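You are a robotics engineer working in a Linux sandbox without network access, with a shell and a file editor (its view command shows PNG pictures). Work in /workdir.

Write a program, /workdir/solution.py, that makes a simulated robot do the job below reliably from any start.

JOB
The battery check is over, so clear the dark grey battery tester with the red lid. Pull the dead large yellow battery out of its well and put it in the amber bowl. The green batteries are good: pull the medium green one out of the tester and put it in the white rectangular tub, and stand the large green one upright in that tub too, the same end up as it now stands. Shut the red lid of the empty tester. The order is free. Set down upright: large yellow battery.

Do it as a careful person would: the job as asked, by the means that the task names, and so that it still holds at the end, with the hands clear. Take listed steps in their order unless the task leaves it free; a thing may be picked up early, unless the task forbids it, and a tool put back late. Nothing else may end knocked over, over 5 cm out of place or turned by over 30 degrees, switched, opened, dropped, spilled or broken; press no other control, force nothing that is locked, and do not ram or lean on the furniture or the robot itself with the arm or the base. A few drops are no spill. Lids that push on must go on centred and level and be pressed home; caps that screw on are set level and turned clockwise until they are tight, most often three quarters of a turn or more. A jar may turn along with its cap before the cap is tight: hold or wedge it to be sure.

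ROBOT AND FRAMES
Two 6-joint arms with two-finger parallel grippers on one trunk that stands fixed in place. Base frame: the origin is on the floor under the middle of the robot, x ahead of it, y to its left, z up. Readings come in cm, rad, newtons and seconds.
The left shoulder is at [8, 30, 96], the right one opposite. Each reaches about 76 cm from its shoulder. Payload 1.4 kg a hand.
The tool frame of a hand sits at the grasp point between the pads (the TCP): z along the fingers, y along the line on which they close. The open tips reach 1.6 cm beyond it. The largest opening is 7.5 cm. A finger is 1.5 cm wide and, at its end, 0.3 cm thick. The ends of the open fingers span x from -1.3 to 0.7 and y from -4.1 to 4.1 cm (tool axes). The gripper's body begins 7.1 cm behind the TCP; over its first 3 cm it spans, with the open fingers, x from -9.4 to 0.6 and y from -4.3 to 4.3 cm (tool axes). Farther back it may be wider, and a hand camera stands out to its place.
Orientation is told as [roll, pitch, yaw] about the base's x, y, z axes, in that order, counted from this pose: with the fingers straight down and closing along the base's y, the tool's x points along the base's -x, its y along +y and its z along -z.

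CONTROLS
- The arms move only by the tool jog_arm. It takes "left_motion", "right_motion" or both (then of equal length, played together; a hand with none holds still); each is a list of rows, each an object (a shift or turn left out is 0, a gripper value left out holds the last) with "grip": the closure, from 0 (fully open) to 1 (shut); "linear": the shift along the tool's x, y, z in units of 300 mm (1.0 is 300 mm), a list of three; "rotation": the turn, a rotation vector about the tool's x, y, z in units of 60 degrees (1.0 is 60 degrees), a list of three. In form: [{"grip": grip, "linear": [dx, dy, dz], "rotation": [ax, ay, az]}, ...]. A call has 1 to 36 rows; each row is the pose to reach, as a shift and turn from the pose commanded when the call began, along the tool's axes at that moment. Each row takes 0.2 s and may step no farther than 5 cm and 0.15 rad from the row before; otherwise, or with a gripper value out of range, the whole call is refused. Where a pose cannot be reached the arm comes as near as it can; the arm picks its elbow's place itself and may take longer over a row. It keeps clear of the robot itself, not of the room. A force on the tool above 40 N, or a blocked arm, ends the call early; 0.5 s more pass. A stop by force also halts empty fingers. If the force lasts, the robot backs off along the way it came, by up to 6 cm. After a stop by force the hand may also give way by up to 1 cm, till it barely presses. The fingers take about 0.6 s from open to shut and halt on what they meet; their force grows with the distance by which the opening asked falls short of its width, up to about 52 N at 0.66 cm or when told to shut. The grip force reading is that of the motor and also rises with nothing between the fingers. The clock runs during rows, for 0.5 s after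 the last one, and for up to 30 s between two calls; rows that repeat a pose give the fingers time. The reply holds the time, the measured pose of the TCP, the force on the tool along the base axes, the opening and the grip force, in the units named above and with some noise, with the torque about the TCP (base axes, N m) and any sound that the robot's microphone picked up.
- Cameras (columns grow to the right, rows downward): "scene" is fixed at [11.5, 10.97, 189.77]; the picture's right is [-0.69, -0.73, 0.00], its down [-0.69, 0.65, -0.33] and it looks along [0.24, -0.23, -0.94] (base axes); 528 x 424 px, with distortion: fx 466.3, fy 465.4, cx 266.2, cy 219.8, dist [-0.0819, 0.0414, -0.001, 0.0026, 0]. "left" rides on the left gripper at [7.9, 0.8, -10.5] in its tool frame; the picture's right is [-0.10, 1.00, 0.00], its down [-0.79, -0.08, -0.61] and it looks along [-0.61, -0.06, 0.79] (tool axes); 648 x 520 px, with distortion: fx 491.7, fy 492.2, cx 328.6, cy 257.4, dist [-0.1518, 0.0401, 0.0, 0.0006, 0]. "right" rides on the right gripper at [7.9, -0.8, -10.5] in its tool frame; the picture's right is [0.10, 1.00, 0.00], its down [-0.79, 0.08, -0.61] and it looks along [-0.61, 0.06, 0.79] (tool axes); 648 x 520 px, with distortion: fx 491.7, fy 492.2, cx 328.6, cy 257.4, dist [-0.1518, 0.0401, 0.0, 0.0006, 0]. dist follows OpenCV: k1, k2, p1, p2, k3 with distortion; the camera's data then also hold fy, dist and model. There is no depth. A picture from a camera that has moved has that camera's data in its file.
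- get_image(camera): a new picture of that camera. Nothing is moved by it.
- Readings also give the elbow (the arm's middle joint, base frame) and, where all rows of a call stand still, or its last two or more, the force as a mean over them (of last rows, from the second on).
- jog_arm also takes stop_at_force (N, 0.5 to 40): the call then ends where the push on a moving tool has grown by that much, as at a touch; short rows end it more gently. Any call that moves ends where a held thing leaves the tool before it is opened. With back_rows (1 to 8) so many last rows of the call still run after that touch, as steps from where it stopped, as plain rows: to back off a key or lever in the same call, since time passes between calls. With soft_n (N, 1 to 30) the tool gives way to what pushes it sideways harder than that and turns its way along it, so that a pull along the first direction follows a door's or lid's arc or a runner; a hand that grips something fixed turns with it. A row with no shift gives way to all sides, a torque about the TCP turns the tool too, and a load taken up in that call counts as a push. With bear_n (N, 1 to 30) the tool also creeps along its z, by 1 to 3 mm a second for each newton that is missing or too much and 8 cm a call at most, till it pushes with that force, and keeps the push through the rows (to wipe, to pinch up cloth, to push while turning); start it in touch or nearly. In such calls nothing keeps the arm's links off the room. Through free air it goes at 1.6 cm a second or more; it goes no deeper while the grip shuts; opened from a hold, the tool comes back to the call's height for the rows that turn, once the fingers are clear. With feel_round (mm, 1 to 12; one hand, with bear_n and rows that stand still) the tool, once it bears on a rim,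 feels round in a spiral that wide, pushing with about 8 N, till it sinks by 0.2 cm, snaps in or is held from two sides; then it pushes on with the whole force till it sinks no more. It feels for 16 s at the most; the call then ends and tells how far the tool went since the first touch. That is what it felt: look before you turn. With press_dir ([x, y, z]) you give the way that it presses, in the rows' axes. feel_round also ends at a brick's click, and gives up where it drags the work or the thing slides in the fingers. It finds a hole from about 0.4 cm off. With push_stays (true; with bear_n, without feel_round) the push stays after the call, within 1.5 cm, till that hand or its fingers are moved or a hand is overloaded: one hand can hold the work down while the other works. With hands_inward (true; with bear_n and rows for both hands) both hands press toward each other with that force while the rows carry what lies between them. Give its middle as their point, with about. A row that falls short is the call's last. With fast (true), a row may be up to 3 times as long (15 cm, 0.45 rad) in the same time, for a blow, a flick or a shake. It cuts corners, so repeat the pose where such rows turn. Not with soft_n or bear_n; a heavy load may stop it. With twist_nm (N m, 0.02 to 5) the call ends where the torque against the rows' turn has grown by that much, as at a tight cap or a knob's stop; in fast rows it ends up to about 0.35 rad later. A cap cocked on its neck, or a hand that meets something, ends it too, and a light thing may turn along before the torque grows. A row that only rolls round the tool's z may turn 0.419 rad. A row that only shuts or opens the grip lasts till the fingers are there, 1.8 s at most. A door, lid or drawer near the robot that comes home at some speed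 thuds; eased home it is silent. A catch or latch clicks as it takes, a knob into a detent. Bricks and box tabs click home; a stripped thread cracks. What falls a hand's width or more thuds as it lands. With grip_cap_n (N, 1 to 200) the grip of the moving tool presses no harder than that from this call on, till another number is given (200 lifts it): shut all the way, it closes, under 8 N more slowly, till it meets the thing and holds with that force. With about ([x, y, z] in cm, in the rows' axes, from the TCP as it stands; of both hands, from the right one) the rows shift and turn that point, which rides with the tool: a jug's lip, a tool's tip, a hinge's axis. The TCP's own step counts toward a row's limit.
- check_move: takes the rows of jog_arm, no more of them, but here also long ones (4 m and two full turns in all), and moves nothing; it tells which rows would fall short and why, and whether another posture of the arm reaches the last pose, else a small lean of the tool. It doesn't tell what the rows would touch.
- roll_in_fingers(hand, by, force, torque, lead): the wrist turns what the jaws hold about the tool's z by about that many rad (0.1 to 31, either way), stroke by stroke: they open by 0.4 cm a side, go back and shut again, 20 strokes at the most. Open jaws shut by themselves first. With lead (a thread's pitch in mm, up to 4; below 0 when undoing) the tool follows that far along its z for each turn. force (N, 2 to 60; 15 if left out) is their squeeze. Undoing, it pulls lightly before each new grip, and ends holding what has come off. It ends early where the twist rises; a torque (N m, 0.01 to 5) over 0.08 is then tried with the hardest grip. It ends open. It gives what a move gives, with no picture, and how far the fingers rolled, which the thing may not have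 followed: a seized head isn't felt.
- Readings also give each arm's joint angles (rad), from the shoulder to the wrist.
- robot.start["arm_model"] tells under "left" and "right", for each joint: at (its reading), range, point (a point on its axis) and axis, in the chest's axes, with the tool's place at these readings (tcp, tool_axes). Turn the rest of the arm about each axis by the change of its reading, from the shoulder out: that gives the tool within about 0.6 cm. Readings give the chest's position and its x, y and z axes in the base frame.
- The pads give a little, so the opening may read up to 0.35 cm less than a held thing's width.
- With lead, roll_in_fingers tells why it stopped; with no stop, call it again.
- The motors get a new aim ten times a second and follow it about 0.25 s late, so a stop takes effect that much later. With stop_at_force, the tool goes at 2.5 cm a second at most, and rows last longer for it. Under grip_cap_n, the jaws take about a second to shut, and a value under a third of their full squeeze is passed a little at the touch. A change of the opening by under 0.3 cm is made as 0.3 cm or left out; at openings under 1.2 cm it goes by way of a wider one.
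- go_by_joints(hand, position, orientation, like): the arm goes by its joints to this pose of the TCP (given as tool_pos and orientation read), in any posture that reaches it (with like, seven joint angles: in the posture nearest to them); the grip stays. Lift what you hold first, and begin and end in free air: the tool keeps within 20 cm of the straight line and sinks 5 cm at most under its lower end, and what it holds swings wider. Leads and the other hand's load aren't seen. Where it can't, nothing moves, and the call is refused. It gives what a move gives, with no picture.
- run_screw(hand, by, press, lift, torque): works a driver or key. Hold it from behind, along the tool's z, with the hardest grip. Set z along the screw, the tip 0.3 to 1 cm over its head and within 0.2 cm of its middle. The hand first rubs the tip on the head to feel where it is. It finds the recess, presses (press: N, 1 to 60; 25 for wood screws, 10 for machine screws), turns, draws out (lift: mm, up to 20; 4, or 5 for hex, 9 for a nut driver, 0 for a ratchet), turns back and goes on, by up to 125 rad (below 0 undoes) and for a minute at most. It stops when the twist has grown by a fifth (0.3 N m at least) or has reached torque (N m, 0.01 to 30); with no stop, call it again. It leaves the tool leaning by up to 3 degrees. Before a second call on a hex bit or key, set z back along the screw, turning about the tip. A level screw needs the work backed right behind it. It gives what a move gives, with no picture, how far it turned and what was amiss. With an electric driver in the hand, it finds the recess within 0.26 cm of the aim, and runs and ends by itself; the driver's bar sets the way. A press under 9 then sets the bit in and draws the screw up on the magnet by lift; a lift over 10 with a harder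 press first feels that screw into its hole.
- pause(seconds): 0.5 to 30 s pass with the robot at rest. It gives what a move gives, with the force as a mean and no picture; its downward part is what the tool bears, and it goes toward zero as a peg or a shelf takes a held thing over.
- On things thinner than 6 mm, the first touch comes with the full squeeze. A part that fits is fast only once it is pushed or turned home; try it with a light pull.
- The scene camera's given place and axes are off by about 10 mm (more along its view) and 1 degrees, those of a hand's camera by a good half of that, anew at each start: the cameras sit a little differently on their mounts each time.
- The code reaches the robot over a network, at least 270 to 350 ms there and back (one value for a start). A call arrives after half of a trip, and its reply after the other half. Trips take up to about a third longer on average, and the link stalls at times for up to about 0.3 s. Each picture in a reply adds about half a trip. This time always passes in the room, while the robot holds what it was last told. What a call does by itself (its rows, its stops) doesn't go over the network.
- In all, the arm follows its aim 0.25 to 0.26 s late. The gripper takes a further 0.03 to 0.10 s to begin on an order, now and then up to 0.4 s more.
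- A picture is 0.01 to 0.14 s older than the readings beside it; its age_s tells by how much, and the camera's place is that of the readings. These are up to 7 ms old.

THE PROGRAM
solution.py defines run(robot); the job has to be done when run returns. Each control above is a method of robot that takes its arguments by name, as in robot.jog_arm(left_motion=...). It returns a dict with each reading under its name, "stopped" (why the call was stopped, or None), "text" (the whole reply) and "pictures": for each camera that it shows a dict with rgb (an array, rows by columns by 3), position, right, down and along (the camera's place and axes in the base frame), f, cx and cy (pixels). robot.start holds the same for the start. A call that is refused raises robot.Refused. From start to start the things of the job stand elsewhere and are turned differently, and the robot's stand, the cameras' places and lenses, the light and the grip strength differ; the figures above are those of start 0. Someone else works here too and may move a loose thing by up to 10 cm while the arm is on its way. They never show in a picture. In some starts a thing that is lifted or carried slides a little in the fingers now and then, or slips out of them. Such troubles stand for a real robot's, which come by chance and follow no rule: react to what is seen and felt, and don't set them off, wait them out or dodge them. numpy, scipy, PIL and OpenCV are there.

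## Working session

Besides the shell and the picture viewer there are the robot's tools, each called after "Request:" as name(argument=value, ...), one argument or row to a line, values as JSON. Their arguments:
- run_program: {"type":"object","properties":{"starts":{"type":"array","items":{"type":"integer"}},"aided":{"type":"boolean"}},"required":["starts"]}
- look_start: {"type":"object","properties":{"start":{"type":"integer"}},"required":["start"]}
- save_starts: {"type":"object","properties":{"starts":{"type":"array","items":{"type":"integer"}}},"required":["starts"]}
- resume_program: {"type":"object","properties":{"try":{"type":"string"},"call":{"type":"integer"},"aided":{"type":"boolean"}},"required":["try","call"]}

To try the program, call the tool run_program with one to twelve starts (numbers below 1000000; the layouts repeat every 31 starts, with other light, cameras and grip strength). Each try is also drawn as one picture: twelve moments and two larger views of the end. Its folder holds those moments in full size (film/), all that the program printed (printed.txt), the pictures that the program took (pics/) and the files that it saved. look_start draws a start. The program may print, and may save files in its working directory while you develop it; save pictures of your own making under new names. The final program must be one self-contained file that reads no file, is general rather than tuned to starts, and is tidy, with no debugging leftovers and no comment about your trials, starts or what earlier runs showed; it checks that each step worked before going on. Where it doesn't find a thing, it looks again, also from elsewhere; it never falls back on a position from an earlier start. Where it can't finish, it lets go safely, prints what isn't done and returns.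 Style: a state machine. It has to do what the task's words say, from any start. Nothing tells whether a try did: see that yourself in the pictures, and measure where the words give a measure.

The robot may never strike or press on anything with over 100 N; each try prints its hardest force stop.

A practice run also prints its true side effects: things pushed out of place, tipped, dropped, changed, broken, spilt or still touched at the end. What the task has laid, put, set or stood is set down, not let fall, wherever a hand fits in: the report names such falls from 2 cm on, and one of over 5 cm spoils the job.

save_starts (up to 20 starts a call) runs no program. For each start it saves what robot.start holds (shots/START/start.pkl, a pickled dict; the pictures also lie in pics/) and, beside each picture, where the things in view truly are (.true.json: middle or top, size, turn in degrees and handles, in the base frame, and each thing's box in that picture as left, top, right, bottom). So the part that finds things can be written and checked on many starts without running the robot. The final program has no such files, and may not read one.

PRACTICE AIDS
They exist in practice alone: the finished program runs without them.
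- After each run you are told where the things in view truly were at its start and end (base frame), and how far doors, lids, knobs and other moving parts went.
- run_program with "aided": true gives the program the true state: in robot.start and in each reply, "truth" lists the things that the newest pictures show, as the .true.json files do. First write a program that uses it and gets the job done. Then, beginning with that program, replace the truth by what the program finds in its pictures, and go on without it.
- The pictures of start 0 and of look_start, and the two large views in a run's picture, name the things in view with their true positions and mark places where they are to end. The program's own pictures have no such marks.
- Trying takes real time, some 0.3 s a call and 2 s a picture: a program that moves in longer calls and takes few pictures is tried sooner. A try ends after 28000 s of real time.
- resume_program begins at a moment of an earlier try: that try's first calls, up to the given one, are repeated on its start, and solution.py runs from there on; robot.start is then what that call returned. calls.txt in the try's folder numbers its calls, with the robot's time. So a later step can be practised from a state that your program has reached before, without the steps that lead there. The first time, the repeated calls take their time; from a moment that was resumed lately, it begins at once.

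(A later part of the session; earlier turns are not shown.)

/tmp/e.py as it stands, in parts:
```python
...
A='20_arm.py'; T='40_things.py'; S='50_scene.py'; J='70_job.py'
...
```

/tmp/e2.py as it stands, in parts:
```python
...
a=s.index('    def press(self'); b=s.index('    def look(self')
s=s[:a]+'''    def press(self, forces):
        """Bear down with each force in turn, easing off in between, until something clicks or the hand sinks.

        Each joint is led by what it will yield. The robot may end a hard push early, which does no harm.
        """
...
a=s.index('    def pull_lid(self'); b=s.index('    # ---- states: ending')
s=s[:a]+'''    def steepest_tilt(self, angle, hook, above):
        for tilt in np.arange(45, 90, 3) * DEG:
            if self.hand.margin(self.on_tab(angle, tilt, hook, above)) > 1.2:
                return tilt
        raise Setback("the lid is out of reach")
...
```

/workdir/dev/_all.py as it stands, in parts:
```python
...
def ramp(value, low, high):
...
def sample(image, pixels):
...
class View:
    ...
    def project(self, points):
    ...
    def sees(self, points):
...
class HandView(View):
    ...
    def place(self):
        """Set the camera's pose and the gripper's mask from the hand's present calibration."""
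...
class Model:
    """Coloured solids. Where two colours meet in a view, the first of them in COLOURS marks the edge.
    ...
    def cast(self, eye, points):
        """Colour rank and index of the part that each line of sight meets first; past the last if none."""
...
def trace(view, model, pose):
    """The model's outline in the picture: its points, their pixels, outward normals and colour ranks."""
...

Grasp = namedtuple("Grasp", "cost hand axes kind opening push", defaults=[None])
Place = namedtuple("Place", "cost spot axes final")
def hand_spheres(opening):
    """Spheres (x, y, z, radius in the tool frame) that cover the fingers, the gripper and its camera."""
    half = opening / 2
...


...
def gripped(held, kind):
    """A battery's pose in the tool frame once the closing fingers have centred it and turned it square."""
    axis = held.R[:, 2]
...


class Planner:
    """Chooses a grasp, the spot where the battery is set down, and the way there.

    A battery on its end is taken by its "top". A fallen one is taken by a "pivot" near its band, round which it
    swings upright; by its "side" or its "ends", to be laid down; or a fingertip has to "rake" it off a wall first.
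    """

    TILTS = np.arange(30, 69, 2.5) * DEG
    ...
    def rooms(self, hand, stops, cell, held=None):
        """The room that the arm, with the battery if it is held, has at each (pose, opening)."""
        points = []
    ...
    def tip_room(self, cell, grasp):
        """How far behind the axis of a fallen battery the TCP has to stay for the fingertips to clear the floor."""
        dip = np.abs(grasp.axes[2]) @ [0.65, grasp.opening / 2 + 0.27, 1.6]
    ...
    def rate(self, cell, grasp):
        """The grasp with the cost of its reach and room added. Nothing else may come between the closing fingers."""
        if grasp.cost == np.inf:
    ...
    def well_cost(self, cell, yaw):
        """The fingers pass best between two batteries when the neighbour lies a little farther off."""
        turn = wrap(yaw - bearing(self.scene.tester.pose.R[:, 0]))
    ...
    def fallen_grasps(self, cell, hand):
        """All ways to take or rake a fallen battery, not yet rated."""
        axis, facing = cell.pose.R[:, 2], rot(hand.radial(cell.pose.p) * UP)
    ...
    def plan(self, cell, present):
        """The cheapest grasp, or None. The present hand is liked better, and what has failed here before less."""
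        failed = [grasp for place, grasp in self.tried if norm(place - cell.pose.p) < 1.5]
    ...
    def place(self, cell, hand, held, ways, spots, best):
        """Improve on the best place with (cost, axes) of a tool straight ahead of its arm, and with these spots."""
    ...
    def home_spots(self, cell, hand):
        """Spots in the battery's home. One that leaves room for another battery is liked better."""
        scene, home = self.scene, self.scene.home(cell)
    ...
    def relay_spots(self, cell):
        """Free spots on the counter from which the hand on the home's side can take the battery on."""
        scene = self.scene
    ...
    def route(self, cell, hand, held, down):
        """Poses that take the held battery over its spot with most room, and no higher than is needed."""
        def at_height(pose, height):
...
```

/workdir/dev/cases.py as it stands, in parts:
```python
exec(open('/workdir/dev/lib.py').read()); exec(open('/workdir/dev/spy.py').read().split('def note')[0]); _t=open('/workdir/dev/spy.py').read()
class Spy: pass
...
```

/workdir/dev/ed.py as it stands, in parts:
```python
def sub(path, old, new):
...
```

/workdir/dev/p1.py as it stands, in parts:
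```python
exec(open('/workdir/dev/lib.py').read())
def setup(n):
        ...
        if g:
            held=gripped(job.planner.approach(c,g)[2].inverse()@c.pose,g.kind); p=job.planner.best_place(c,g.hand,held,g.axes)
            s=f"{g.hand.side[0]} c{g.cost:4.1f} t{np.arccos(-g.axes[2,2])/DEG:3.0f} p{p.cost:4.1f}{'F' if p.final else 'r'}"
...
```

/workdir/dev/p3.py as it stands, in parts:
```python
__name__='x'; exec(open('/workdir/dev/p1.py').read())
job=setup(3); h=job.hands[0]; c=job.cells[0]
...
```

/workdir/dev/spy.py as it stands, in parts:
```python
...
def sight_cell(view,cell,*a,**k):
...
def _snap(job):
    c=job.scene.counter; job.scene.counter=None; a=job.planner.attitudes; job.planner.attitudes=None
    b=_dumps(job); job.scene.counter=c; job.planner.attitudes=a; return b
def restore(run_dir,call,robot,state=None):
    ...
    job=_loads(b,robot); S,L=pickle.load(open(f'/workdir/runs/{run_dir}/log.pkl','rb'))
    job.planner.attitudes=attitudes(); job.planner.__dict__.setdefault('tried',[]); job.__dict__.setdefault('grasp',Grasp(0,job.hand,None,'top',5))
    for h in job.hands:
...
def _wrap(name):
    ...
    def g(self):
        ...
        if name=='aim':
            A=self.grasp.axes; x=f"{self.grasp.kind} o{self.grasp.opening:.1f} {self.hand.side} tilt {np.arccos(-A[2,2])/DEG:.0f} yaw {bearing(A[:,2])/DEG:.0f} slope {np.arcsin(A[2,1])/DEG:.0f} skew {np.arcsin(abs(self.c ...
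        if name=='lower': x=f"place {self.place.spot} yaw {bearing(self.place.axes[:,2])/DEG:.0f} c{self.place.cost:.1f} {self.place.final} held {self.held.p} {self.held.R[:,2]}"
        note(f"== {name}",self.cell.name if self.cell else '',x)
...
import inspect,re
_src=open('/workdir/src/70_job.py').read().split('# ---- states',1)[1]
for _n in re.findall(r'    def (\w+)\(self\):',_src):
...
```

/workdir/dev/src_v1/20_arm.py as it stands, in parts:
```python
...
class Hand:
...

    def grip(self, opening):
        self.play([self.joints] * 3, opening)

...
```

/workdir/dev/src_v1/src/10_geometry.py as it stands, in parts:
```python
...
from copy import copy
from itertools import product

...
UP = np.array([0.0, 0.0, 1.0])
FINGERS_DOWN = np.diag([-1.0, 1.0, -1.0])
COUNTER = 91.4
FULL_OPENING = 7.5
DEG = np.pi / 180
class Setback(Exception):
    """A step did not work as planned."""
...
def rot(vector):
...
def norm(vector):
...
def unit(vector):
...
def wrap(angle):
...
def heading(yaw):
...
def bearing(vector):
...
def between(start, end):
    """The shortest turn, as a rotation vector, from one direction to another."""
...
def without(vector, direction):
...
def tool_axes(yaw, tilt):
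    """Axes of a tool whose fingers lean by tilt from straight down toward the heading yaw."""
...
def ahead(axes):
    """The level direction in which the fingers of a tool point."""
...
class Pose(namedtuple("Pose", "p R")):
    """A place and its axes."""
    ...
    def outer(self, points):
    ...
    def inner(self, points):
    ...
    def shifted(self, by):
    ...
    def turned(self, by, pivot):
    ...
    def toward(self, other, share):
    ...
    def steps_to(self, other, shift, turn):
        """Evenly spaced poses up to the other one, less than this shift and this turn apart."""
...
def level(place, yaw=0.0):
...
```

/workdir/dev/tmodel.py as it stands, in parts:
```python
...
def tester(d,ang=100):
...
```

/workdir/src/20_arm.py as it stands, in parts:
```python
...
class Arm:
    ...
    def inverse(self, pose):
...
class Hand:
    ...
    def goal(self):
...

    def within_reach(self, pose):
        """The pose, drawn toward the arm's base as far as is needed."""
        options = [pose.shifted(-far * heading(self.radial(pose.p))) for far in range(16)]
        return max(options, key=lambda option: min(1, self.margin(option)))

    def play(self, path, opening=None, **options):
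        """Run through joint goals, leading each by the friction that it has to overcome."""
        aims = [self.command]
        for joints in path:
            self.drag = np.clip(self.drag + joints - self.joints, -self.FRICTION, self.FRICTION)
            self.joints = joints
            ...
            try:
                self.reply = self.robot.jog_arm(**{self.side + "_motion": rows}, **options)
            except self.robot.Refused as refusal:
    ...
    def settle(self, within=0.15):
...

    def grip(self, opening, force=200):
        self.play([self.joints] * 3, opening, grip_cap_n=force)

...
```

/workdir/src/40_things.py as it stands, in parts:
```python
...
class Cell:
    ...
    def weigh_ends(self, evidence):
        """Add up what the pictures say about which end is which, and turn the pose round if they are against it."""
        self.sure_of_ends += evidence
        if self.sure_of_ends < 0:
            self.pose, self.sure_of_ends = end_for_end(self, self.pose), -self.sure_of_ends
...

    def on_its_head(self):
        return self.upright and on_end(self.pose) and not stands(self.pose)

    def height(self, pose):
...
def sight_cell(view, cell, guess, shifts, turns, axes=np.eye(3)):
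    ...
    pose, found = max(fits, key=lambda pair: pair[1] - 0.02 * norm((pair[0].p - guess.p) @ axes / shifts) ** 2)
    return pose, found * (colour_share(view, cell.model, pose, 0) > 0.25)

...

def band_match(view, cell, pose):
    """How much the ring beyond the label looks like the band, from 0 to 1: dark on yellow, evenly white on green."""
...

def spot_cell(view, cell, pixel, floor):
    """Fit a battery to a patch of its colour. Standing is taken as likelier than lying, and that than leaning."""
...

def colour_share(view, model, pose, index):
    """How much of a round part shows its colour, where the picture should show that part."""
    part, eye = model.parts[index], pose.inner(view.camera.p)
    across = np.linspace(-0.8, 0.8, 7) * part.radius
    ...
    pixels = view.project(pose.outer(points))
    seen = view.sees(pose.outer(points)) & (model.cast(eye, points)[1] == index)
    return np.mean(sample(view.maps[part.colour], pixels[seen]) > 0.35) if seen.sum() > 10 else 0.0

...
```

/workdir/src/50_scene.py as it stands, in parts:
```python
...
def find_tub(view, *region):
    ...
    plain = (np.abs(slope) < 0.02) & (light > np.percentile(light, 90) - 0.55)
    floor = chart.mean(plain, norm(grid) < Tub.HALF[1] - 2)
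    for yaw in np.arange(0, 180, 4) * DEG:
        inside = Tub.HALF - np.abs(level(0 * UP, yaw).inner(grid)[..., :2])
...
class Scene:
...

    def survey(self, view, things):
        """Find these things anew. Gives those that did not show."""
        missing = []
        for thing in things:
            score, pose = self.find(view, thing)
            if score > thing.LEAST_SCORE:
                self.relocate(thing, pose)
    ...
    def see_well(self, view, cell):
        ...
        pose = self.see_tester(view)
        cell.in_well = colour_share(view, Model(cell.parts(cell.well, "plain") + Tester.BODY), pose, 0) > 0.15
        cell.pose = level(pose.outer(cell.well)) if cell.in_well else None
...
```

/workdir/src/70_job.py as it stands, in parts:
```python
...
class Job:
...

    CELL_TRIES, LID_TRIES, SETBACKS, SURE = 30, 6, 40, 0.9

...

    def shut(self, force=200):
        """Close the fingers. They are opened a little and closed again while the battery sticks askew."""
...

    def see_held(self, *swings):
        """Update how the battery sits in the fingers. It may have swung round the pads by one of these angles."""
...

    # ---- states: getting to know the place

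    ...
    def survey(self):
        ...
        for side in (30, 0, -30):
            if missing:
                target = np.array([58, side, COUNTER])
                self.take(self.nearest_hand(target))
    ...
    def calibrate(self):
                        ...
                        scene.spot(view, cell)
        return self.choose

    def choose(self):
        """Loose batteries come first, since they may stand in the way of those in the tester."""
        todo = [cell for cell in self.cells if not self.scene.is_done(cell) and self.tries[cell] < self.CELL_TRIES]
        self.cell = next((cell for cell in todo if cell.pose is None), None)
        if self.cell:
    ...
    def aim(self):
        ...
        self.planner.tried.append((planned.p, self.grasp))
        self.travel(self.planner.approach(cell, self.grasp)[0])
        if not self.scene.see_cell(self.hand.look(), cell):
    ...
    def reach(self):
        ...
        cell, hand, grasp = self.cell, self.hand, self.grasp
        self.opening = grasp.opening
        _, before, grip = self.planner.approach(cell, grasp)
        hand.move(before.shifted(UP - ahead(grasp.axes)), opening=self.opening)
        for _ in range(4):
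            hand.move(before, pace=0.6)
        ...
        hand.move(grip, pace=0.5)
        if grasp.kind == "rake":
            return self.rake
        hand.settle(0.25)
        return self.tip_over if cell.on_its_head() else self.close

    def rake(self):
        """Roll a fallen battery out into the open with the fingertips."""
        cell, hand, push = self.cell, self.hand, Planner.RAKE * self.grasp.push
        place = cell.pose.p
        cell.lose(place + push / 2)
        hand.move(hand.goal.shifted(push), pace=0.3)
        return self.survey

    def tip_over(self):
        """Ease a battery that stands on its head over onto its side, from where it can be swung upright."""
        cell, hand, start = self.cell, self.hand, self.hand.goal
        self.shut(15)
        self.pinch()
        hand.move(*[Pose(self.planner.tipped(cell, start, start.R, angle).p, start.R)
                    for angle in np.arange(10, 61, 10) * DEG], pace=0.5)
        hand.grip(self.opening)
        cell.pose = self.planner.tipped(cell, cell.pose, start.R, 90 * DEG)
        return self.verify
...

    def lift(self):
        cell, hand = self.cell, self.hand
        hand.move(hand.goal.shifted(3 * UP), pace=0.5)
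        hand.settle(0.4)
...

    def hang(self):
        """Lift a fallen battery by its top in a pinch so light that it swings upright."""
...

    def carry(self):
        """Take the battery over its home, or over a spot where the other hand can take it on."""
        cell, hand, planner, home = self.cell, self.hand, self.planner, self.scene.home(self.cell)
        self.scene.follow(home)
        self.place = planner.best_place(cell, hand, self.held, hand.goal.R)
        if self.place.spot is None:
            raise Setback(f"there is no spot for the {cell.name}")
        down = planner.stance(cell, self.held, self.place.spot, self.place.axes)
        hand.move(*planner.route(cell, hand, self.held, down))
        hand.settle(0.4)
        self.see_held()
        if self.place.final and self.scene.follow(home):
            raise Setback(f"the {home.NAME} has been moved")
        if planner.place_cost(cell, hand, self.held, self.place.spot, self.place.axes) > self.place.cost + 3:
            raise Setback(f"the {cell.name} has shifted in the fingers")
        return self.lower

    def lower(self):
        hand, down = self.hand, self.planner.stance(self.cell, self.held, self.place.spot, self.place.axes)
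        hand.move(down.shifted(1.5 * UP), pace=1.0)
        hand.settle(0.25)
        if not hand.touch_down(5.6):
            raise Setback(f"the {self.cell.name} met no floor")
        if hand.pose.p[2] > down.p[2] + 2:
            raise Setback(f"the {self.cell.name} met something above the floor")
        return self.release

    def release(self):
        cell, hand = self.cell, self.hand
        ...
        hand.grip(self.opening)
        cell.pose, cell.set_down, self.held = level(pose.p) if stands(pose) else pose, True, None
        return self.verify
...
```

View /workdir/v/a.png

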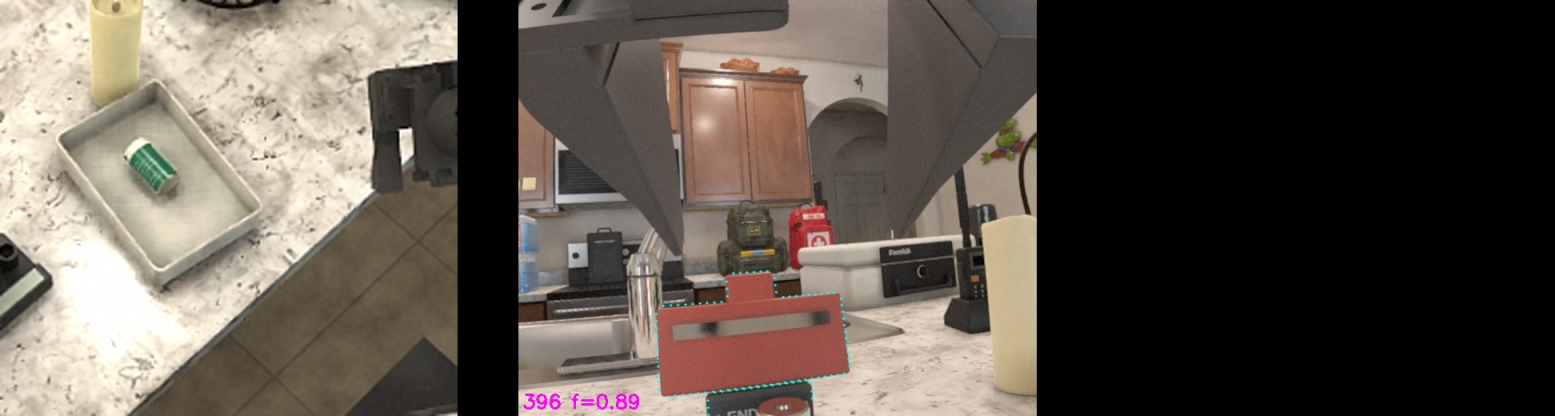

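```bash
cd /workdir && rm -rf dev/src_v2 && cp -r src dev/src_v2 && python3 - <<'E'
import sys,re; sys.path.insert(0,'/workdir/dev')
from ed import sub
def cut(f,a,b,new):
    s=open('/workdir/src/'+f).read(); i=s.index(a); j=s.index(b,i) if b else len(s)
    open('/workdir/src/'+f,'w').write(s[:i]+new+s[j:])
# ---- things
cut('40_things.py','def band_match','def spot_cell','''def plus_mark(view, cell, pose):
    """How clearly the ring beyond the label bears a mark in the label's colour, from 0 to 1."""
    facing = bearing(pose.inner(view.camera.p))
    heights = cell.label - cell.length / 2 + np.linspace(0.35, 0.85, 6)
    points = pose.outer([cell.radius * heading(facing + turn) + height * UP
                         for height, turn in product(heights, np.linspace(-76, 76, 39) * DEG)])
    r, g, b = (sample(layer, view.project(points)) for layer in np.moveaxis(view.image, 2, 0))
    tints, seen = (g - (r if cell.colour == "green" else b)) / (g + 12), view.sees(points)
    marks = [ring[shown] - np.percentile(ring[shown], 70)
             for ring, shown in zip(tints.reshape(6, -1), seen.reshape(6, -1)) if shown.sum() > 6]
    return ramp(np.percentile(np.concatenate(marks), 98.5), 0.07, 0.2) if marks else 0.0


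def bare_edges(view, cell, pose):
    """The share of the outline of a battery's band and foot that lies on sharp edges, however faint."""
    points, pixels, normals, ranks = trace(view, cell.model, pose)
    bare = (ranks == Model.BARE) & view.sees(pose.outer(points))
    pixels, normals = pixels[bare, None], normals[bare, None]
    reach = 4.5 + 0.13 * view.focal[0] / norm(pose.p - view.camera.p)
    across = pixels + np.arange(-reach, reach + 0.1, 0.5)[:, None] * normals
    profile = np.mean([sample(view.maps["pale"], across + along * normals @ [[0, 1], [-1, 0]])
                       for along in np.linspace(-3, 3, 5)], 0)
    slope = profile[:, 6:] - profile[:, :-6]
    sharp = np.abs(slope[:, 6:-6] - (slope[:, :-12] + slope[:, 12:]) / 2).max(1)
    return (ramp(sharp, 0.015, 0.05).sum() + 0.8 * 4) / (len(sharp) + 4)


def end_evidence(view, cell, pose):
    """How much a picture says that a battery has its band where the pose has it, and not at the other end."""
    this, other = (bare_edges(view, cell, way) + 0.5 * plus_mark(view, cell, way)
                   for way in (pose, end_for_end(cell, pose)))
    return this - other


''')
sub('40_things.py','''def colour_share(view, model, pose, index):
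    """How much of a round part shows its colour, where the picture should show that part."""
    part, eye = model.parts[index], pose.inner(view.camera.p)''','''def label_share(view, model, pose, if_unseen):
    """How much of a label, the model's first part, shows its colour where the picture should show it."""
    part, eye = model.parts[0], pose.inner(view.camera.p)''')
sub('40_things.py','(model.cast(eye, points)[1] == index)','(model.cast(eye, points)[1] == 0)')
sub('40_things.py','if seen.sum() > 10 else 0.0','if seen.sum() > 10 else if_unseen')
sub('40_things.py','colour_share(view, cell.model, pose, 0) > 0.25','label_share(view, cell.model, pose, 0) > 0.25')
sub('50_scene.py','colour_share(view, Model(cell.parts(cell.well, "plain") + Tester.BODY), pose, 0) > 0.15','label_share(view, Model(cell.parts(cell.well, "plain") + Tester.BODY), pose, 1) > 0.15')
sub('40_things.py','''        self.sure_of_ends += evidence
''','''        if self.sure_of_ends < 2 or evidence < 0:
            self.sure_of_ends += evidence
''')
sub('40_things.py','''    def on_its_head(self):
        return self.upright and on_end(self.pose) and not stands(self.pose)
''','''    def released(self, pose):
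        """Where the battery comes to rest when it is let go: one that leans a little rocks onto its end."""
        axis = pose.R[:, 2]
        if abs(axis[2]) < 0.8:
            return pose.turned(between(axis, axis * [1, 1, 0]), pose.p)
        end = np.sign(axis[2]) * axis
        return Pose(pose.p + self.length / 2 * (UP - end), np.eye(3) if axis[2] > 0 else FINGERS_DOWN)
''')
# ---- scene
sub('50_scene.py','''    floor = chart.mean(plain, norm(grid) < Tub.HALF[1] - 2)
''','''    batteries = cv2.dilate(chart.draw(view.maps["green"]), np.ones((11, 11), np.uint8)) > 0.5
    floor = chart.mean(plain | batteries, norm(grid) < Tub.HALF[1] - 2)
''')
sub('50_scene.py','''    def survey(self, view, things):
        """Find these things anew. Gives those that did not show."""
        missing = []
        for thing in things:
            score, pose = self.find(view, thing)
            if score > thing.LEAST_SCORE:''','''    def survey(self, view, things, strictness=1.0):
        """Find these things anew. Gives those that did not show."""
        missing = []
        for thing in things:
            score, pose = self.find(view, thing)
            if score > strictness * thing.LEAST_SCORE:''')
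# ---- arm
cut('20_arm.py','    def within_reach','    def play','''    def within_reach(self, pose):
        """The pose, as far as is needed tilted forward if it is steep, else drawn toward the arm's base."""
        out, options = heading(self.radial(pose.p)), [pose]
        while self.margin(pose) < 1 and len(options) < 20:
            steep = pose.R[:, 2] @ out < 0.6
            pose = pose.turned(3 * DEG * np.cross(out, UP), pose.p) if steep else pose.shifted(-out)
            options.append(pose)
        return options[np.argmax([self.margin(option) - 0.03 * count for count, option in enumerate(options)])]

''')
E
cat > src/60_plan.py <<'E'
# ---------------------------------------------------------------- planning

Grasp = namedtuple("Grasp", "cost hand axes kind opening push", defaults=[None])
Spot = namedtuple("Spot", "cost point is_home")
Way = namedtuple("Way", "cost axes axis")
Place = namedtuple("Place", "cost spot way")


def hand_spheres(opening):
    """Spheres (x, y, z, radius in the tool frame) that cover the fingers, the gripper and its camera."""
    half = opening / 2
    finger = np.array([[0.2, half + 0.1, 1.3, 0.4], [0.1, half + 0.3, -1, 0.6], [-1.5, half + 0.3, -1, 0.6],
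                       [-0.3, half + 0.8, -3, 1.0], [-0.6, half + 1.2, -5, 1.3], [-4, half + 1.2, -5, 1.3],
                       [-1.4, 3, -9, 2.1], [-7.4, 3, -9, 2.1]])
    return np.vstack([finger, finger * [1, -1, 1, 1], [[8.6, 0, -11.4, 2.2], [4, 0, -11.5, 1.2]]])


def attitudes(sides, rolls):
    """Axes of a tool that works straight ahead of its arm, from these angles of the wrist, each with its cost."""
    return [(0.8 * abs(side) + 0.3 * abs(roll) + 1.5 * abs(tilt - 35 * DEG),
             tool_axes(0, tilt) @ rot([side, 0, 0]) @ rot(roll * UP))
            for tilt, side, roll in product(np.arange(0, 66, 5) * DEG, np.array(sides) * DEG, np.array(rolls) * DEG)]


def by_cost(options):
    return sorted(options, key=lambda option: option.cost)


def gripped(held, kind):
    """A battery's pose in the tool frame once the closing fingers have centred it and turned it square."""
    axis = held.R[:, 2]
    square = axis * ([0, 1, 0] if kind == "ends" else [1, 0, 1])
    return Pose(held.p * [1, 0, 1], rot(between(axis, square)) @ held.R)


def standing_tilt(axis):
    """The tilt of the tool at which this axis, given in the tool frame, points straight up."""
    return np.arctan2(-axis[0], -axis[2])


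class Planner:
    """Chooses a grasp, the spot where the battery is set down, and the way there.

    A battery on its end is taken by its "top". A fallen one that lies across the arm is taken by its "neck" with
    the wrist rolled over, so that it can be turned upright. Otherwise it is taken by its "side" or its "ends" and
    laid down anew, or the fingertips "rake" it out into the open first.
    """

    TILTS = np.arange(30, 69, 2.5) * DEG
    TURNS = np.array([0, -10, 10, -20, 20, -30, 30, -40, 40]) * DEG
    DEPTH, SHORT, PAD, RAKE = 1.5, 0.3, 0.85, 4.5
    CARRY_HEIGHT, HOPELESS = 6.2, 30

    def __init__(self, hands, scene):
        self.hands, self.scene, self.tried = hands, scene, []
        self.attitudes = attitudes(range(-40, 41, 10), range(-108, 109, 12))
        self.rakes = attitudes((-20, 0, 20), range(-90, 91, 30))

    def rooms(self, hand, stops, cell, held=None):
        """The room that the arm, with the battery if it is held, has at each (pose, opening)."""
        points = []
        for pose, opening in stops:
            spheres = hand_spheres(opening)
            if held:
                spheres = np.vstack([spheres, np.c_[held.outer(cell.rims), np.zeros(len(cell.rims))]])
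            points.append(np.vstack([pose.outer(spheres[:, :3]), hand.arm.forearm(pose)]))
        points, forearm = np.array(points), (0, len(points[0]) - len(spheres))
        over_floor = points[..., 2] - self.scene.floor_at(points) + np.pad(2 * (spheres[:, 2] > -4), forearm)
        radii = np.pad(spheres[:, 3], forearm, constant_values=3.5)
        return (np.minimum(self.scene.room(points, cell), over_floor) - radii).min(1)

    def cost(self, hand, stops, cell):
        margin = hand.margin(*[pose for pose, _ in stops])
        if margin < 0.4:
            return np.inf
        room = self.rooms(hand, stops, cell).min()
        return 0.5 * max(0, 2.5 - margin) + 2 * max(0, 1 - room) + 10 * max(0, -room)

    # ---- taking hold

    def tip_room(self, cell, grasp):
        """How far behind the axis of a fallen battery the TCP has to stay for the fingertips to clear the floor."""
        dip = np.abs(grasp.axes[2]) @ [0.65, grasp.opening / 2 + 0.27, 1.6]
        height = cell.height(cell.pose) + (grasp.kind == "neck") * self.DEPTH * cell.pose.R[2, 2]
        return max(self.PAD, (dip + 0.25 - height) / -grasp.axes[2, 2])

    def approach(self, cell, grasp):
        """Poses to pause just before the battery, and to grip it."""
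        axes, middle = grasp.axes, cell.pose.p
        if grasp.kind == "top":
            grip = Pose(middle + (cell.length / 2 - self.DEPTH) * UP - self.SHORT * ahead(axes), axes)
            walled = max(self.scene.tub.depth(middle), self.scene.bowl.depth(middle)) > 0
            return grip.shifted(2 * walled * UP - 3.6 * ahead(axes)), grip
        if grasp.kind == "rake":
            tip = middle - (cell.radius - 0.8) * grasp.push + (cell.radius - 1 + 0.65 * abs(axes[2, 0])) * UP
            grip = Pose(tip - 1.6 * axes[:, 2], axes)
            return grip.shifted(3 * UP), grip
        point = cell.pose.outer((grasp.kind == "neck") * (cell.length / 2 - self.DEPTH) * UP)
        grip = Pose(point - self.tip_room(cell, grasp) * axes[:, 2], axes)
        return grip.shifted(without(1.5 * UP, axes[:, 1]) - 2 * axes[:, 2]), grip

    def outlook(self, cell, grasp):
        """The pose from which the hand has a look at the battery before it goes near."""
        out = heading(grasp.hand.radial(cell.pose.p))
        tilt = np.arctan2(grasp.axes[:, 2] @ out, -grasp.axes[2, 2])
        axes = rot(np.clip(tilt - 42 * DEG, -15 * DEG, 14 * DEG) * np.cross(UP, out)) @ grasp.axes
        look = Pose(cell.pose.p - axes @ [-2.5, 0, 11.5], axes)
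        return look.shifted(max(0, COUNTER + 9 - look.p[2]) * UP)

    def rate(self, cell, grasp):
        """The grasp with the cost of its reach and room added. Nothing else may come between the closing fingers."""
        before, grip = self.approach(cell, grasp)
        if grasp.cost == np.inf or grasp.hand.margin(grip) < 0.4:
            return grasp._replace(cost=np.inf)
        stops = [(self.outlook(cell, grasp), grasp.opening), (before, grasp.opening)]
        if grasp.kind == "rake":
            stops += [(grip.shifted(far * grasp.push), 0) for far in (1.5, self.RAKE)]
        else:
            shut = cell.span(grasp.kind)
            stops += [(before.toward(grip, 0.5), grasp.opening), (grip, grasp.opening),
                      (grip, (grasp.opening + shut) / 2), (grip.shifted(3 * UP), shut)]
        return grasp._replace(cost=grasp.cost + self.cost(grasp.hand, stops, cell))

    def well_cost(self, cell, yaw):
        """The fingers pass best between two batteries when the neighbour lies a little farther off."""
        turn = wrap(yaw - bearing(self.scene.tester.pose.R[:, 0]))
        for other in self.scene.others(cell):
            if other.in_well:
                away = turn * np.sign(other.well[1] - cell.well[1]) / DEG
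                return (away - 8) ** 2 / 400 if -16 < away < 30 else np.inf
        return (turn / DEG) ** 2 / 1500 if abs(turn) < 36 * DEG else np.inf

    def standing_grasps(self, cell, hand):
        """The best grasp at each tilt of the tool."""
        radial = hand.radial(cell.pose.p)
        crowded = cell.in_well or self.scene.room(cell.pose.outer(cell.rims[2::3]), cell).min() < 1.5
        opening = 2 * cell.radius + (0.8 if crowded else 2.6)
        costs = [0.8 * abs(turn) + (self.well_cost(cell, radial + turn) if cell.in_well else 0) for turn in self.TURNS]
        return [by_cost(self.rate(cell, Grasp(cost + abs(tilt - 45 * DEG), hand, tool_axes(radial + turn, tilt),
                                              "top", opening))
                        for turn, cost in zip(self.TURNS, costs))[0] for tilt in self.TILTS]

    def fallen_grasps(self, cell, hand):
        """All ways to take or rake a fallen battery, not yet rated."""
        axis, facing, grasps = cell.pose.R[:, 2], rot(hand.radial(cell.pose.p) * UP), []
        for cost, axes in self.attitudes:
            axes = facing @ axes
            skew, tilt = np.arcsin(min(1, abs(axis @ axes[:, 1]))), standing_tilt(axis @ axes)
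            cost += (6 if lies(cell.pose) else 1) * axes[2, 1] ** 2 + 6 * cell.upright
            if skew > 78 * DEG:
                grasps.append(Grasp(cost + 1 + 30 * np.cos(skew) ** 2, hand, axes, "ends", FULL_OPENING))
            for dislike, gap in ((0, 1.6), (1.5, 0.8)) if skew < 28 * DEG else ():
                side = Grasp(cost + dislike + 8 * skew ** 2, hand, axes, "side",
                             (2 * cell.radius + 2 * np.sin(skew)) / np.cos(skew) + gap)
                grasps.append(side)
                if cell.upright and 25 * DEG < tilt < 78 * DEG and skew < 20 * DEG:
                    grasps.append(side._replace(kind="neck", cost=side.cost - 6 + 6 * max(0, tilt - 55 * DEG)))
        grasps = [grasp for grasp in grasps if self.tip_room(cell, grasp) < 1.25]
        for push in (side * unit(np.cross(UP, axis)) for side in (-1, 1)):
            end = cell.pose.shifted(self.RAKE * push)
            cramping = 2 * max(0, 2 - self.scene.room(end.outer(cell.rims), cell).min())
            away = 0.5 * max(0, norm((end.p - hand.arm.base)[:2]) - 58)
            if self.scene.is_counter(end.p):
                grasps += [Grasp(5 + 5 * cell.upright + cost + cramping + away, hand, facing @ axes, "rake", 0, push)
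                           for cost, axes in self.rakes]
        return grasps

    def with_sequel(self, cell, grasp):
        """A grasp by the top with the cost of setting the battery down added."""
        held = gripped(self.approach(cell, grasp)[1].inverse() @ cell.pose, grasp.kind)
        return grasp._replace(cost=grasp.cost + self.best_place(cell, grasp.hand, held, grasp.axes).cost)

    def plan(self, cell, present):
        """The cheapest grasp, or None. The present hand is liked better, and what has failed here before less."""
        failed = [grasp for place, grasp in self.tried if norm(place - cell.pose.p) < 1.5]

        def dislike(grasp):
            alike = [0.7 + 2 * (np.trace(old.axes.T @ grasp.axes) > 2.93) for old in failed if old.kind == grasp.kind]
            return sum(alike) + 0.4 * (grasp.hand is not present)

        options, complete = ((self.standing_grasps, self.with_sequel) if on_end(cell.pose)
                             else (self.fallen_grasps, self.rate))
        best = Grasp(self.HOPELESS, None, None, None, None)
        for grasp in by_cost(grasp._replace(cost=grasp.cost + dislike(grasp))
                             for hand in self.hands for grasp in options(cell, hand)):
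            if grasp.cost < best.cost:
                best = by_cost([best, complete(cell, grasp)])[0]
        return best if best.hand else None

    # ---- setting down

    def stance(self, cell, held, spot, way):
        """The tool's pose in which the held battery rests on the spot with its axis as the way has it."""
        axes = rot(between(way.axes @ held.R[:, 2], way.axis)) @ way.axes
        return Pose(spot.point + cell.height(Pose(spot.point, axes @ held.R)) * UP - axes @ held.p, axes)

    def place_cost(self, cell, hand, held, spot, way):
        down, opening = self.stance(cell, held, spot, way), cell.release_opening(held)
        if hand.margin(down) < 0.4:
            return np.inf
        far = max(0, norm((spot.point - hand.arm.base)[:2]) - 50) * (cell.upright and way.axis[2] < 0.8)
        return 0.4 * far + self.cost(hand, [(down, opening), (hand.within_reach(down.shifted(5 * UP)), opening)], cell)

    def elbow_room(self, cell, point):
        gaps = [norm((other.pose.p - point)[:2]) for other in self.scene.others(cell)]
        return max(0, 7.5 - min(gaps, default=9)) ** 2 / 2

    def home_spots(self, cell, hand):
        """Spots in the battery's home. One that leaves room for another battery is liked better."""
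        scene, home, spots = self.scene, self.scene.home(cell), []
        shared = any(other.home == cell.home and not scene.is_done(other) for other in scene.cells if other is not cell)
        for point in home.spots():
            off = home.pose.inner(point)
            cost = 0.6 * max(0, 6 - home.depth(point)) + 0.05 * norm(off[:2]) + self.elbow_room(cell, point)
            if shared:
                cost += max(0, 4 - abs(off[0])) - 0.08 * (point - home.pose.p) @ heading(hand.radial(point)) + 0.5
            spots.append(Spot(cost, point, True))
        return spots

    def relay_spots(self, cell):
        """Free spots on the counter from which the hand on the home's side can take the battery on."""
        scene, spots = self.scene, []
        base = min((hand.arm.base for hand in self.hands), key=lambda base: norm(base - scene.home(cell).pose.p))
        for x, y in product(range(-21, 0, 3), range(-18, 19, 3)):
            point = np.r_[scene.tester.pose.p[:2] + [x, y], COUNTER]
            room = -max(thing.depth(point) for thing in (scene.tub, scene.bowl, scene.tester))
            if room > 3.5 and scene.is_counter(point):
                cost = 3 + 0.4 * max(0, 7 - room) + 0.3 * max(0, norm((point - base)[:2]) - 54)
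                spots.append(Spot(cost + self.elbow_room(cell, point), point, False))
        return spots

    def ways_down(self, cell, held, axes):
        """Ways for a tool straight ahead of its arm to stand the held battery, or else to lay it.

        It may be let go leaning a little. One that has yet to be stood up is laid across the arm.
        """
        axis, ways = unit(held.R[:, 2] * [1, 0, 1]), []
        for end in (1,) if cell.upright else (1, -1):
            tilt = standing_tilt(end * axis)
            for lean, turn in product(np.array([0, 6, 12, 18, -8, -16]) * DEG, np.array([0, -20, 20, -40, 40]) * DEG):
                if 0 < tilt - lean < 70 * DEG and abs(held.R[1, 2]) < 0.5:
                    down = tool_axes(turn, tilt - lean)
                    ways.append(Way(0.8 * abs(turn) + 3 * bool(lean) + 12 * lean ** 2, down, down @ axis))
        for cost, down in () if ways and abs(axes[2] @ axis) > 0.9 else self.attitudes:
            laid = down @ held.R[:, 2]
            if abs(laid[2]) < 0.3:
                askew = abs(bearing(laid)) - 108 * DEG
                cost += 12 * laid[2] ** 2 + 4 * down[2, 1] ** 2 + cell.upright * (8 + 8 * askew ** 2)
                ways.append(Way(cost, down, laid))
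        return by_cost(ways)

    def best_place(self, cell, hand, held, axes):
        """The cheapest spot and way to set down a battery that is held by a tool with these axes."""
        ways, best = self.ways_down(cell, held, axes), Place(self.HOPELESS, None, None)
        for spots in (lambda: self.home_spots(cell, hand), lambda: self.relay_spots(cell) if best.cost > 3 else []):
            for spot in by_cost(spots()):
                facing = rot(hand.radial(spot.point) * UP)
                for way in takewhile(lambda way: spot.cost + way.cost < best.cost, ways):
                    way = Way(way.cost, facing @ way.axes, facing @ way.axis)
                    if np.trace(axes.T @ way.axes) > -0.3:
                        cost = spot.cost + way.cost + self.place_cost(cell, hand, held, spot, way)
                        best = by_cost([best, Place(cost, spot, way)])[0]
        return best

    # ---- carrying

    def route(self, cell, hand, held, down):
        """Poses that take the held battery over its spot with most room, and no higher than is needed."""
        def at_height(pose, rise):
            for _ in range(2):
                lowest = (pose @ held).outer(cell.rims)[:, 2].min()
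                pose = hand.within_reach(pose.shifted((COUNTER + self.CARRY_HEIGHT + rise - lowest) * UP))
            return pose

        start, routes = hand.goal, []
        risen = start.p[2] - at_height(start, 0).p[2]
        rises = [rise for rise in (0, 2.5, 5, 9) if rise > min(risen - 1.5, 4)]
        for rise, (back, bow) in product(rises, ((0, 0), (4, 0), (0, 6), (4, 6), (4, 12))):
            first, last = at_height(start.shifted(-back * ahead(start.R)), rise), at_height(down, rise)
            middle = first.toward(last, 0.5)
            way = [first, at_height(middle.shifted(-bow * heading(hand.radial(middle.p))), rise), last, at_height(down, 0)]
            poses = [first] + [pose for a, b in zip(way, way[1:]) for pose in a.steps_to(b, 1.5, 0.2)][:-1]
            rooms = self.rooms(hand, [(pose, hand.width) for pose in poses], cell, held)
            cost = 0.5 * rise + 0.1 * (back + bow) + (np.maximum(0, 1.5 - rooms) ** 2).sum()
            routes.append((cost + 10 * max(0, -hand.margin(*poses)), way))
        return min(routes, key=lambda route: route[0])[1]


E
python3 - <<'E'
import sys,re; sys.path.insert(0,'/workdir/dev')
from ed import sub
def cut(f,a,b,new):
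    s=open('/workdir/src/'+f).read(); i=s.index(a); j=s.index(b,i) if b else len(s)
    open('/workdir/src/'+f,'w').write(s[:i]+new+s[j:])
J='70_job.py'
sub('10_geometry.py','from itertools import product','from itertools import product, takewhile')
sub(J,'30, 6, 40, 0.9','30, 6, 40, 0.7')
cut(J,'    def shut(self','    def see_held','''    def shut(self):
        """Close the fingers. They are opened a little and closed again while the battery sticks askew."""
        hand = self.hand
        hand.grip(0)
        for _ in range(3):
            if not self.holds() and self.cell.span(self.grasp.kind) < hand.width < FULL_OPENING - 0.5:
                hand.grip(hand.width + 0.4)
                hand.grip(0)
        if not self.holds():
            raise Setback(f"the fingers did not close on the {self.cell.name} alone")

''')
cut(J,'    def see_held','    # ---- states: getting','''    def see_held(self):
        """Update how the battery sits in the fingers. It may have swung round the pads."""
        if not self.holds():
            raise Setback(f"the {self.cell.name} is not in the fingers")
        view = self.hand.look()
        for swing in np.array([0, -20, 20, -40, 40]) * DEG:
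            guess = view.tool @ self.held.turned([0, swing, 0], 0 * UP)
            pose, found = sight_cell(view, self.cell, guess, [0.7, 0.2, 0.7], [0.04, 0.15, 0.04], view.tool.R)
            if found > 0.45:
                self.held = view.tool.inverse() @ pose
                break

''')
sub(J,'''        if missing:
            raise Setback(f"the {missing[0].NAME} was not found")''','''        for thing in scene.survey(scene.counter, missing, strictness=0.75):
            raise Setback(f"the {thing.NAME} was not found")''')
sub(J,'self.travel(self.planner.approach(cell, self.grasp)[0])','self.travel(self.planner.outlook(cell, self.grasp))')
sub(J,'''            return self.choose
        return self.reach
''','''            return self.choose
        self.opening = self.grasp.opening
        before = self.planner.approach(cell, self.grasp)[0]
        self.hand.move(self.hand.within_reach(before.shifted(UP - ahead(before.R))), opening=self.opening)
        return self.rake if self.grasp.kind == "rake" else self.reach
''')
sub(J,'''        self.opening = grasp.opening
        _, before, grip = self.planner.approach(cell, grasp)
        hand.move(before.shifted(UP - ahead(grasp.axes)), opening=self.opening)
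''','''        before, grip = self.planner.approach(cell, grasp)
''')
sub(J,'            _, before, grip = self.planner.approach(cell, grasp)','            before, grip = self.planner.approach(cell, grasp)')
cut(J,'''        if grasp.kind == "rake":
            return self.rake''','    def lift','''        hand.settle(0.25)
        return self.close

    def rake(self):
        """Roll a fallen battery out into the open with the fingertips."""
        cell, hand, push = self.cell, self.hand, Planner.RAKE * self.grasp.push
        before, touch = self.planner.approach(cell, self.grasp)
        hand.move(before, pace=0.6)
        hand.settle()
        cell.lose(cell.pose.p + push / 2)
        hand.move(touch, touch.shifted(push), pace=0.3)
        return self.survey

    def close(self):
        held = gripped(self.hand.pose.inverse() @ self.cell.pose, self.grasp.kind)
        self.shut()
        self.held, self.cell.set_down, self.inspected = held, False, []
        return self.lift

''')
sub(J,'hand.move(hand.goal.shifted(3 * UP), pace=0.5)','hand.move(hand.within_reach(hand.goal.shifted(3 * UP)), pace=0.5)')
cut(J,'    def hang','    def release','''    def carry(self):
        """Take the battery over its home, or over a spot from which it can be taken on better."""
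        cell, hand, planner, home = self.cell, self.hand, self.planner, self.scene.home(self.cell)
        self.scene.follow(home)
        cost, spot, way = self.place = planner.best_place(cell, hand, self.held, hand.goal.R)
        if spot is None:
            raise Setback(f"there is no spot for the {cell.name}")
        hand.move(*planner.route(cell, hand, self.held, planner.stance(cell, self.held, spot, way)))
        hand.settle(0.4)
        self.see_held()
        if spot.is_home and self.scene.follow(home):
            raise Setback(f"the {home.NAME} has been moved")
        if planner.place_cost(cell, hand, self.held, spot, way) > cost + 3:
            raise Setback(f"the {cell.name} has shifted in the fingers")
        return self.lower

    def lower(self):
        hand, down = self.hand, self.planner.stance(self.cell, self.held, self.place.spot, self.place.way)
        hand.move(down.shifted(1.5 * UP), pace=1.0)
        hand.settle(0.25)
        if not hand.touch_down(5.6):
            raise Setback(f"the {self.cell.name} met no floor")
        if hand.pose.p[2] > down.p[2] + 2:
            raise Setback(f"the {self.cell.name} met something above the floor")
        return self.release

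''')
sub(J,'level(pose.p) if stands(pose) else pose, True, None','cell.released(pose), True, None')
sub('20_arm.py','''    def grip(self, opening, force=200):
        self.play([self.joints] * 3, opening, grip_cap_n=force)''','''    def grip(self, opening):
        self.play([self.joints] * 3, opening)''')
sub('20_arm.py','def play(self, path, opening=None, **options):','def play(self, path, opening=None):')
sub('20_arm.py','rows}, **options)','rows})')
s=open('/workdir/dev/spy.py').read()
s=s.replace('''f"place {self.place.spot} yaw {bearing(self.place.axes[:,2])/DEG:.0f} c{self.place.cost:.1f} {self.place.final} held''','''f"place {self.place.spot.point} axis {self.place.way.axis} c{self.place.cost:.1f} {self.place.spot.is_home} held''')
s=s.replace("a=job.planner.attitudes; job.planner.attitudes=None","a=job.planner; job.planner=a.tried").replace("job.planner.attitudes=a; return b","job.planner=a; return b")
s=s.replace("job.planner.attitudes=attitudes(); job.planner.__dict__.setdefault('tried',[]);","job.planner=Planner(job.hands,job.scene);")
s=s.replace("tilt {np.arccos(-A[2,2])/DEG:.0f} yaw","t {standing_tilt(self.cell.pose.R[:,2]@A)/DEG:.0f} tilt {np.arccos(-A[2,2])/DEG:.0f} yaw")
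open('/workdir/dev/spy.py','w').write(s)
s=open('/workdir/dev/p1.py').read().replace("approach(c,g)[2]","approach(c,g)[1]").replace("p.final","p.spot.is_home"); open('/workdir/dev/p1.py','w').write(s)
E
./mk.sh && python3 dev/p1.py
```

```text
2021 solution.py
0 r c 1.3 t 40 p 0.4F 1.1s | l c 0.5 t 50 p 0.0F 0.1s | r c 1.1 t 35 p 0.4F 0.4s
1 r c 1.1 t 45 p 0.5F 0.8s | l c 0.1 t 52 p 0.0F 0.1s | l c 2.3 t 55 p 1.6F 0.4s
2 r c 1.3 t 58 p 0.7F 1.0s | l c 0.1 t 52 p 0.0F 0.1s | l c 7.8 t 55 p 1.7F 0.5s
3 r c 1.2 t 55 p 0.6F 0.9s | l c 0.2 t 52 p 0.0F 0.1s | l c 3.8 t 55 p 2.3F 0.6s
4 r c 1.1 t 58 p 0.5F 1.1s | l c 0.2 t 52 p 0.0F 0.1s | l c 3.2 t 58 p 2.4F 0.8s
5 r c 0.9 t 45 p 0.5F 0.9s | l c 0.4 t 60 p 0.0F 0.0s | r c 8.0 t 68 p 4.0F 0.5s
6 r c 1.0 t 50 p 0.5F 0.8s | l c 0.2 t 52 p 0.0F 0.1s | l c 3.0 t 55 p 1.4F 0.4s
7 r c 0.9 t 40 p 0.4F 1.3s | l c 0.4 t 50 p 0.0F 0.1s | r c 1.7 t 45 p 1.0F 1.1s
8 r c 1.0 t 50 p 0.6F 0.5s | l c 0.2 t 55 p 0.0F 0.1s | l c 2.6 t 55 p 1.0F 0.3s
9 l c 1.0 t 45 p 1.0F 0.5s | l c 0.5 t 38 p 0.0F 0.1s | l c 1.5 t 48 p 1.0F 0.5s
10 l c 1.0 t 50 p 0.9F 0.4s | l c 0.7 t 52 p 0.0F 0.1s | l c 2.0 t 58 p 1.5F 0.3s
11 r c 0.9 t 40 p 0.4F 0.8s | l c 0.3 t 45 p 0.0F 0.1s | r c 1.5 t 40 p 0.7F 1.9s
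12 l c 1.4 t 58 p 1.1F 0.7s | l c 0.7 t 52 p 0.0F 0.1s | l c 3.1 t 58 p 1.8F 0.4s
13 r c 1.0 t 45 p 0.6F 0.4s | r c 2.6 t 63 p 1.5F 0.4s | r c 2.1 t 55 p 0.6F 0.3s
14 r c 1.0 t 45 p 0.6F 1.2s | l c 2.2 t 63 p 0.5F 0.1s | r c 4.3 t 55 p 0.6F 0.5s
15 r c 1.0 t 45 p 0.6F 0.8s | l c 0.1 t 52 p 0.0F 0.1s | l c 1.9 t 55 p 1.2F 0.3s
16 l c 1.0 t 45 p 1.0F 0.4s | l c 0.1 t 45 p 0.0F 0.1s | l c 1.4 t 45 p 1.0F 0.4s
17 r c 1.3 t 45 p 0.6F 0.7s | l c 0.3 t 45 p 0.0F 0.1s | r c 1.4 t 45 p 0.6F 1.2s
18 l c 1.0 t 45 p 1.0F 0.5s | l c 0.2 t 45 p 0.0F 0.1s | l c 2.3 t 43 p 1.0F 0.1s
19 r c 1.1 t 48 p 0.6F 1.2s | l c 0.2 t 52 p 0.0F 0.1s | l c 2.9 t 58 p 2.4F 0.7s
```

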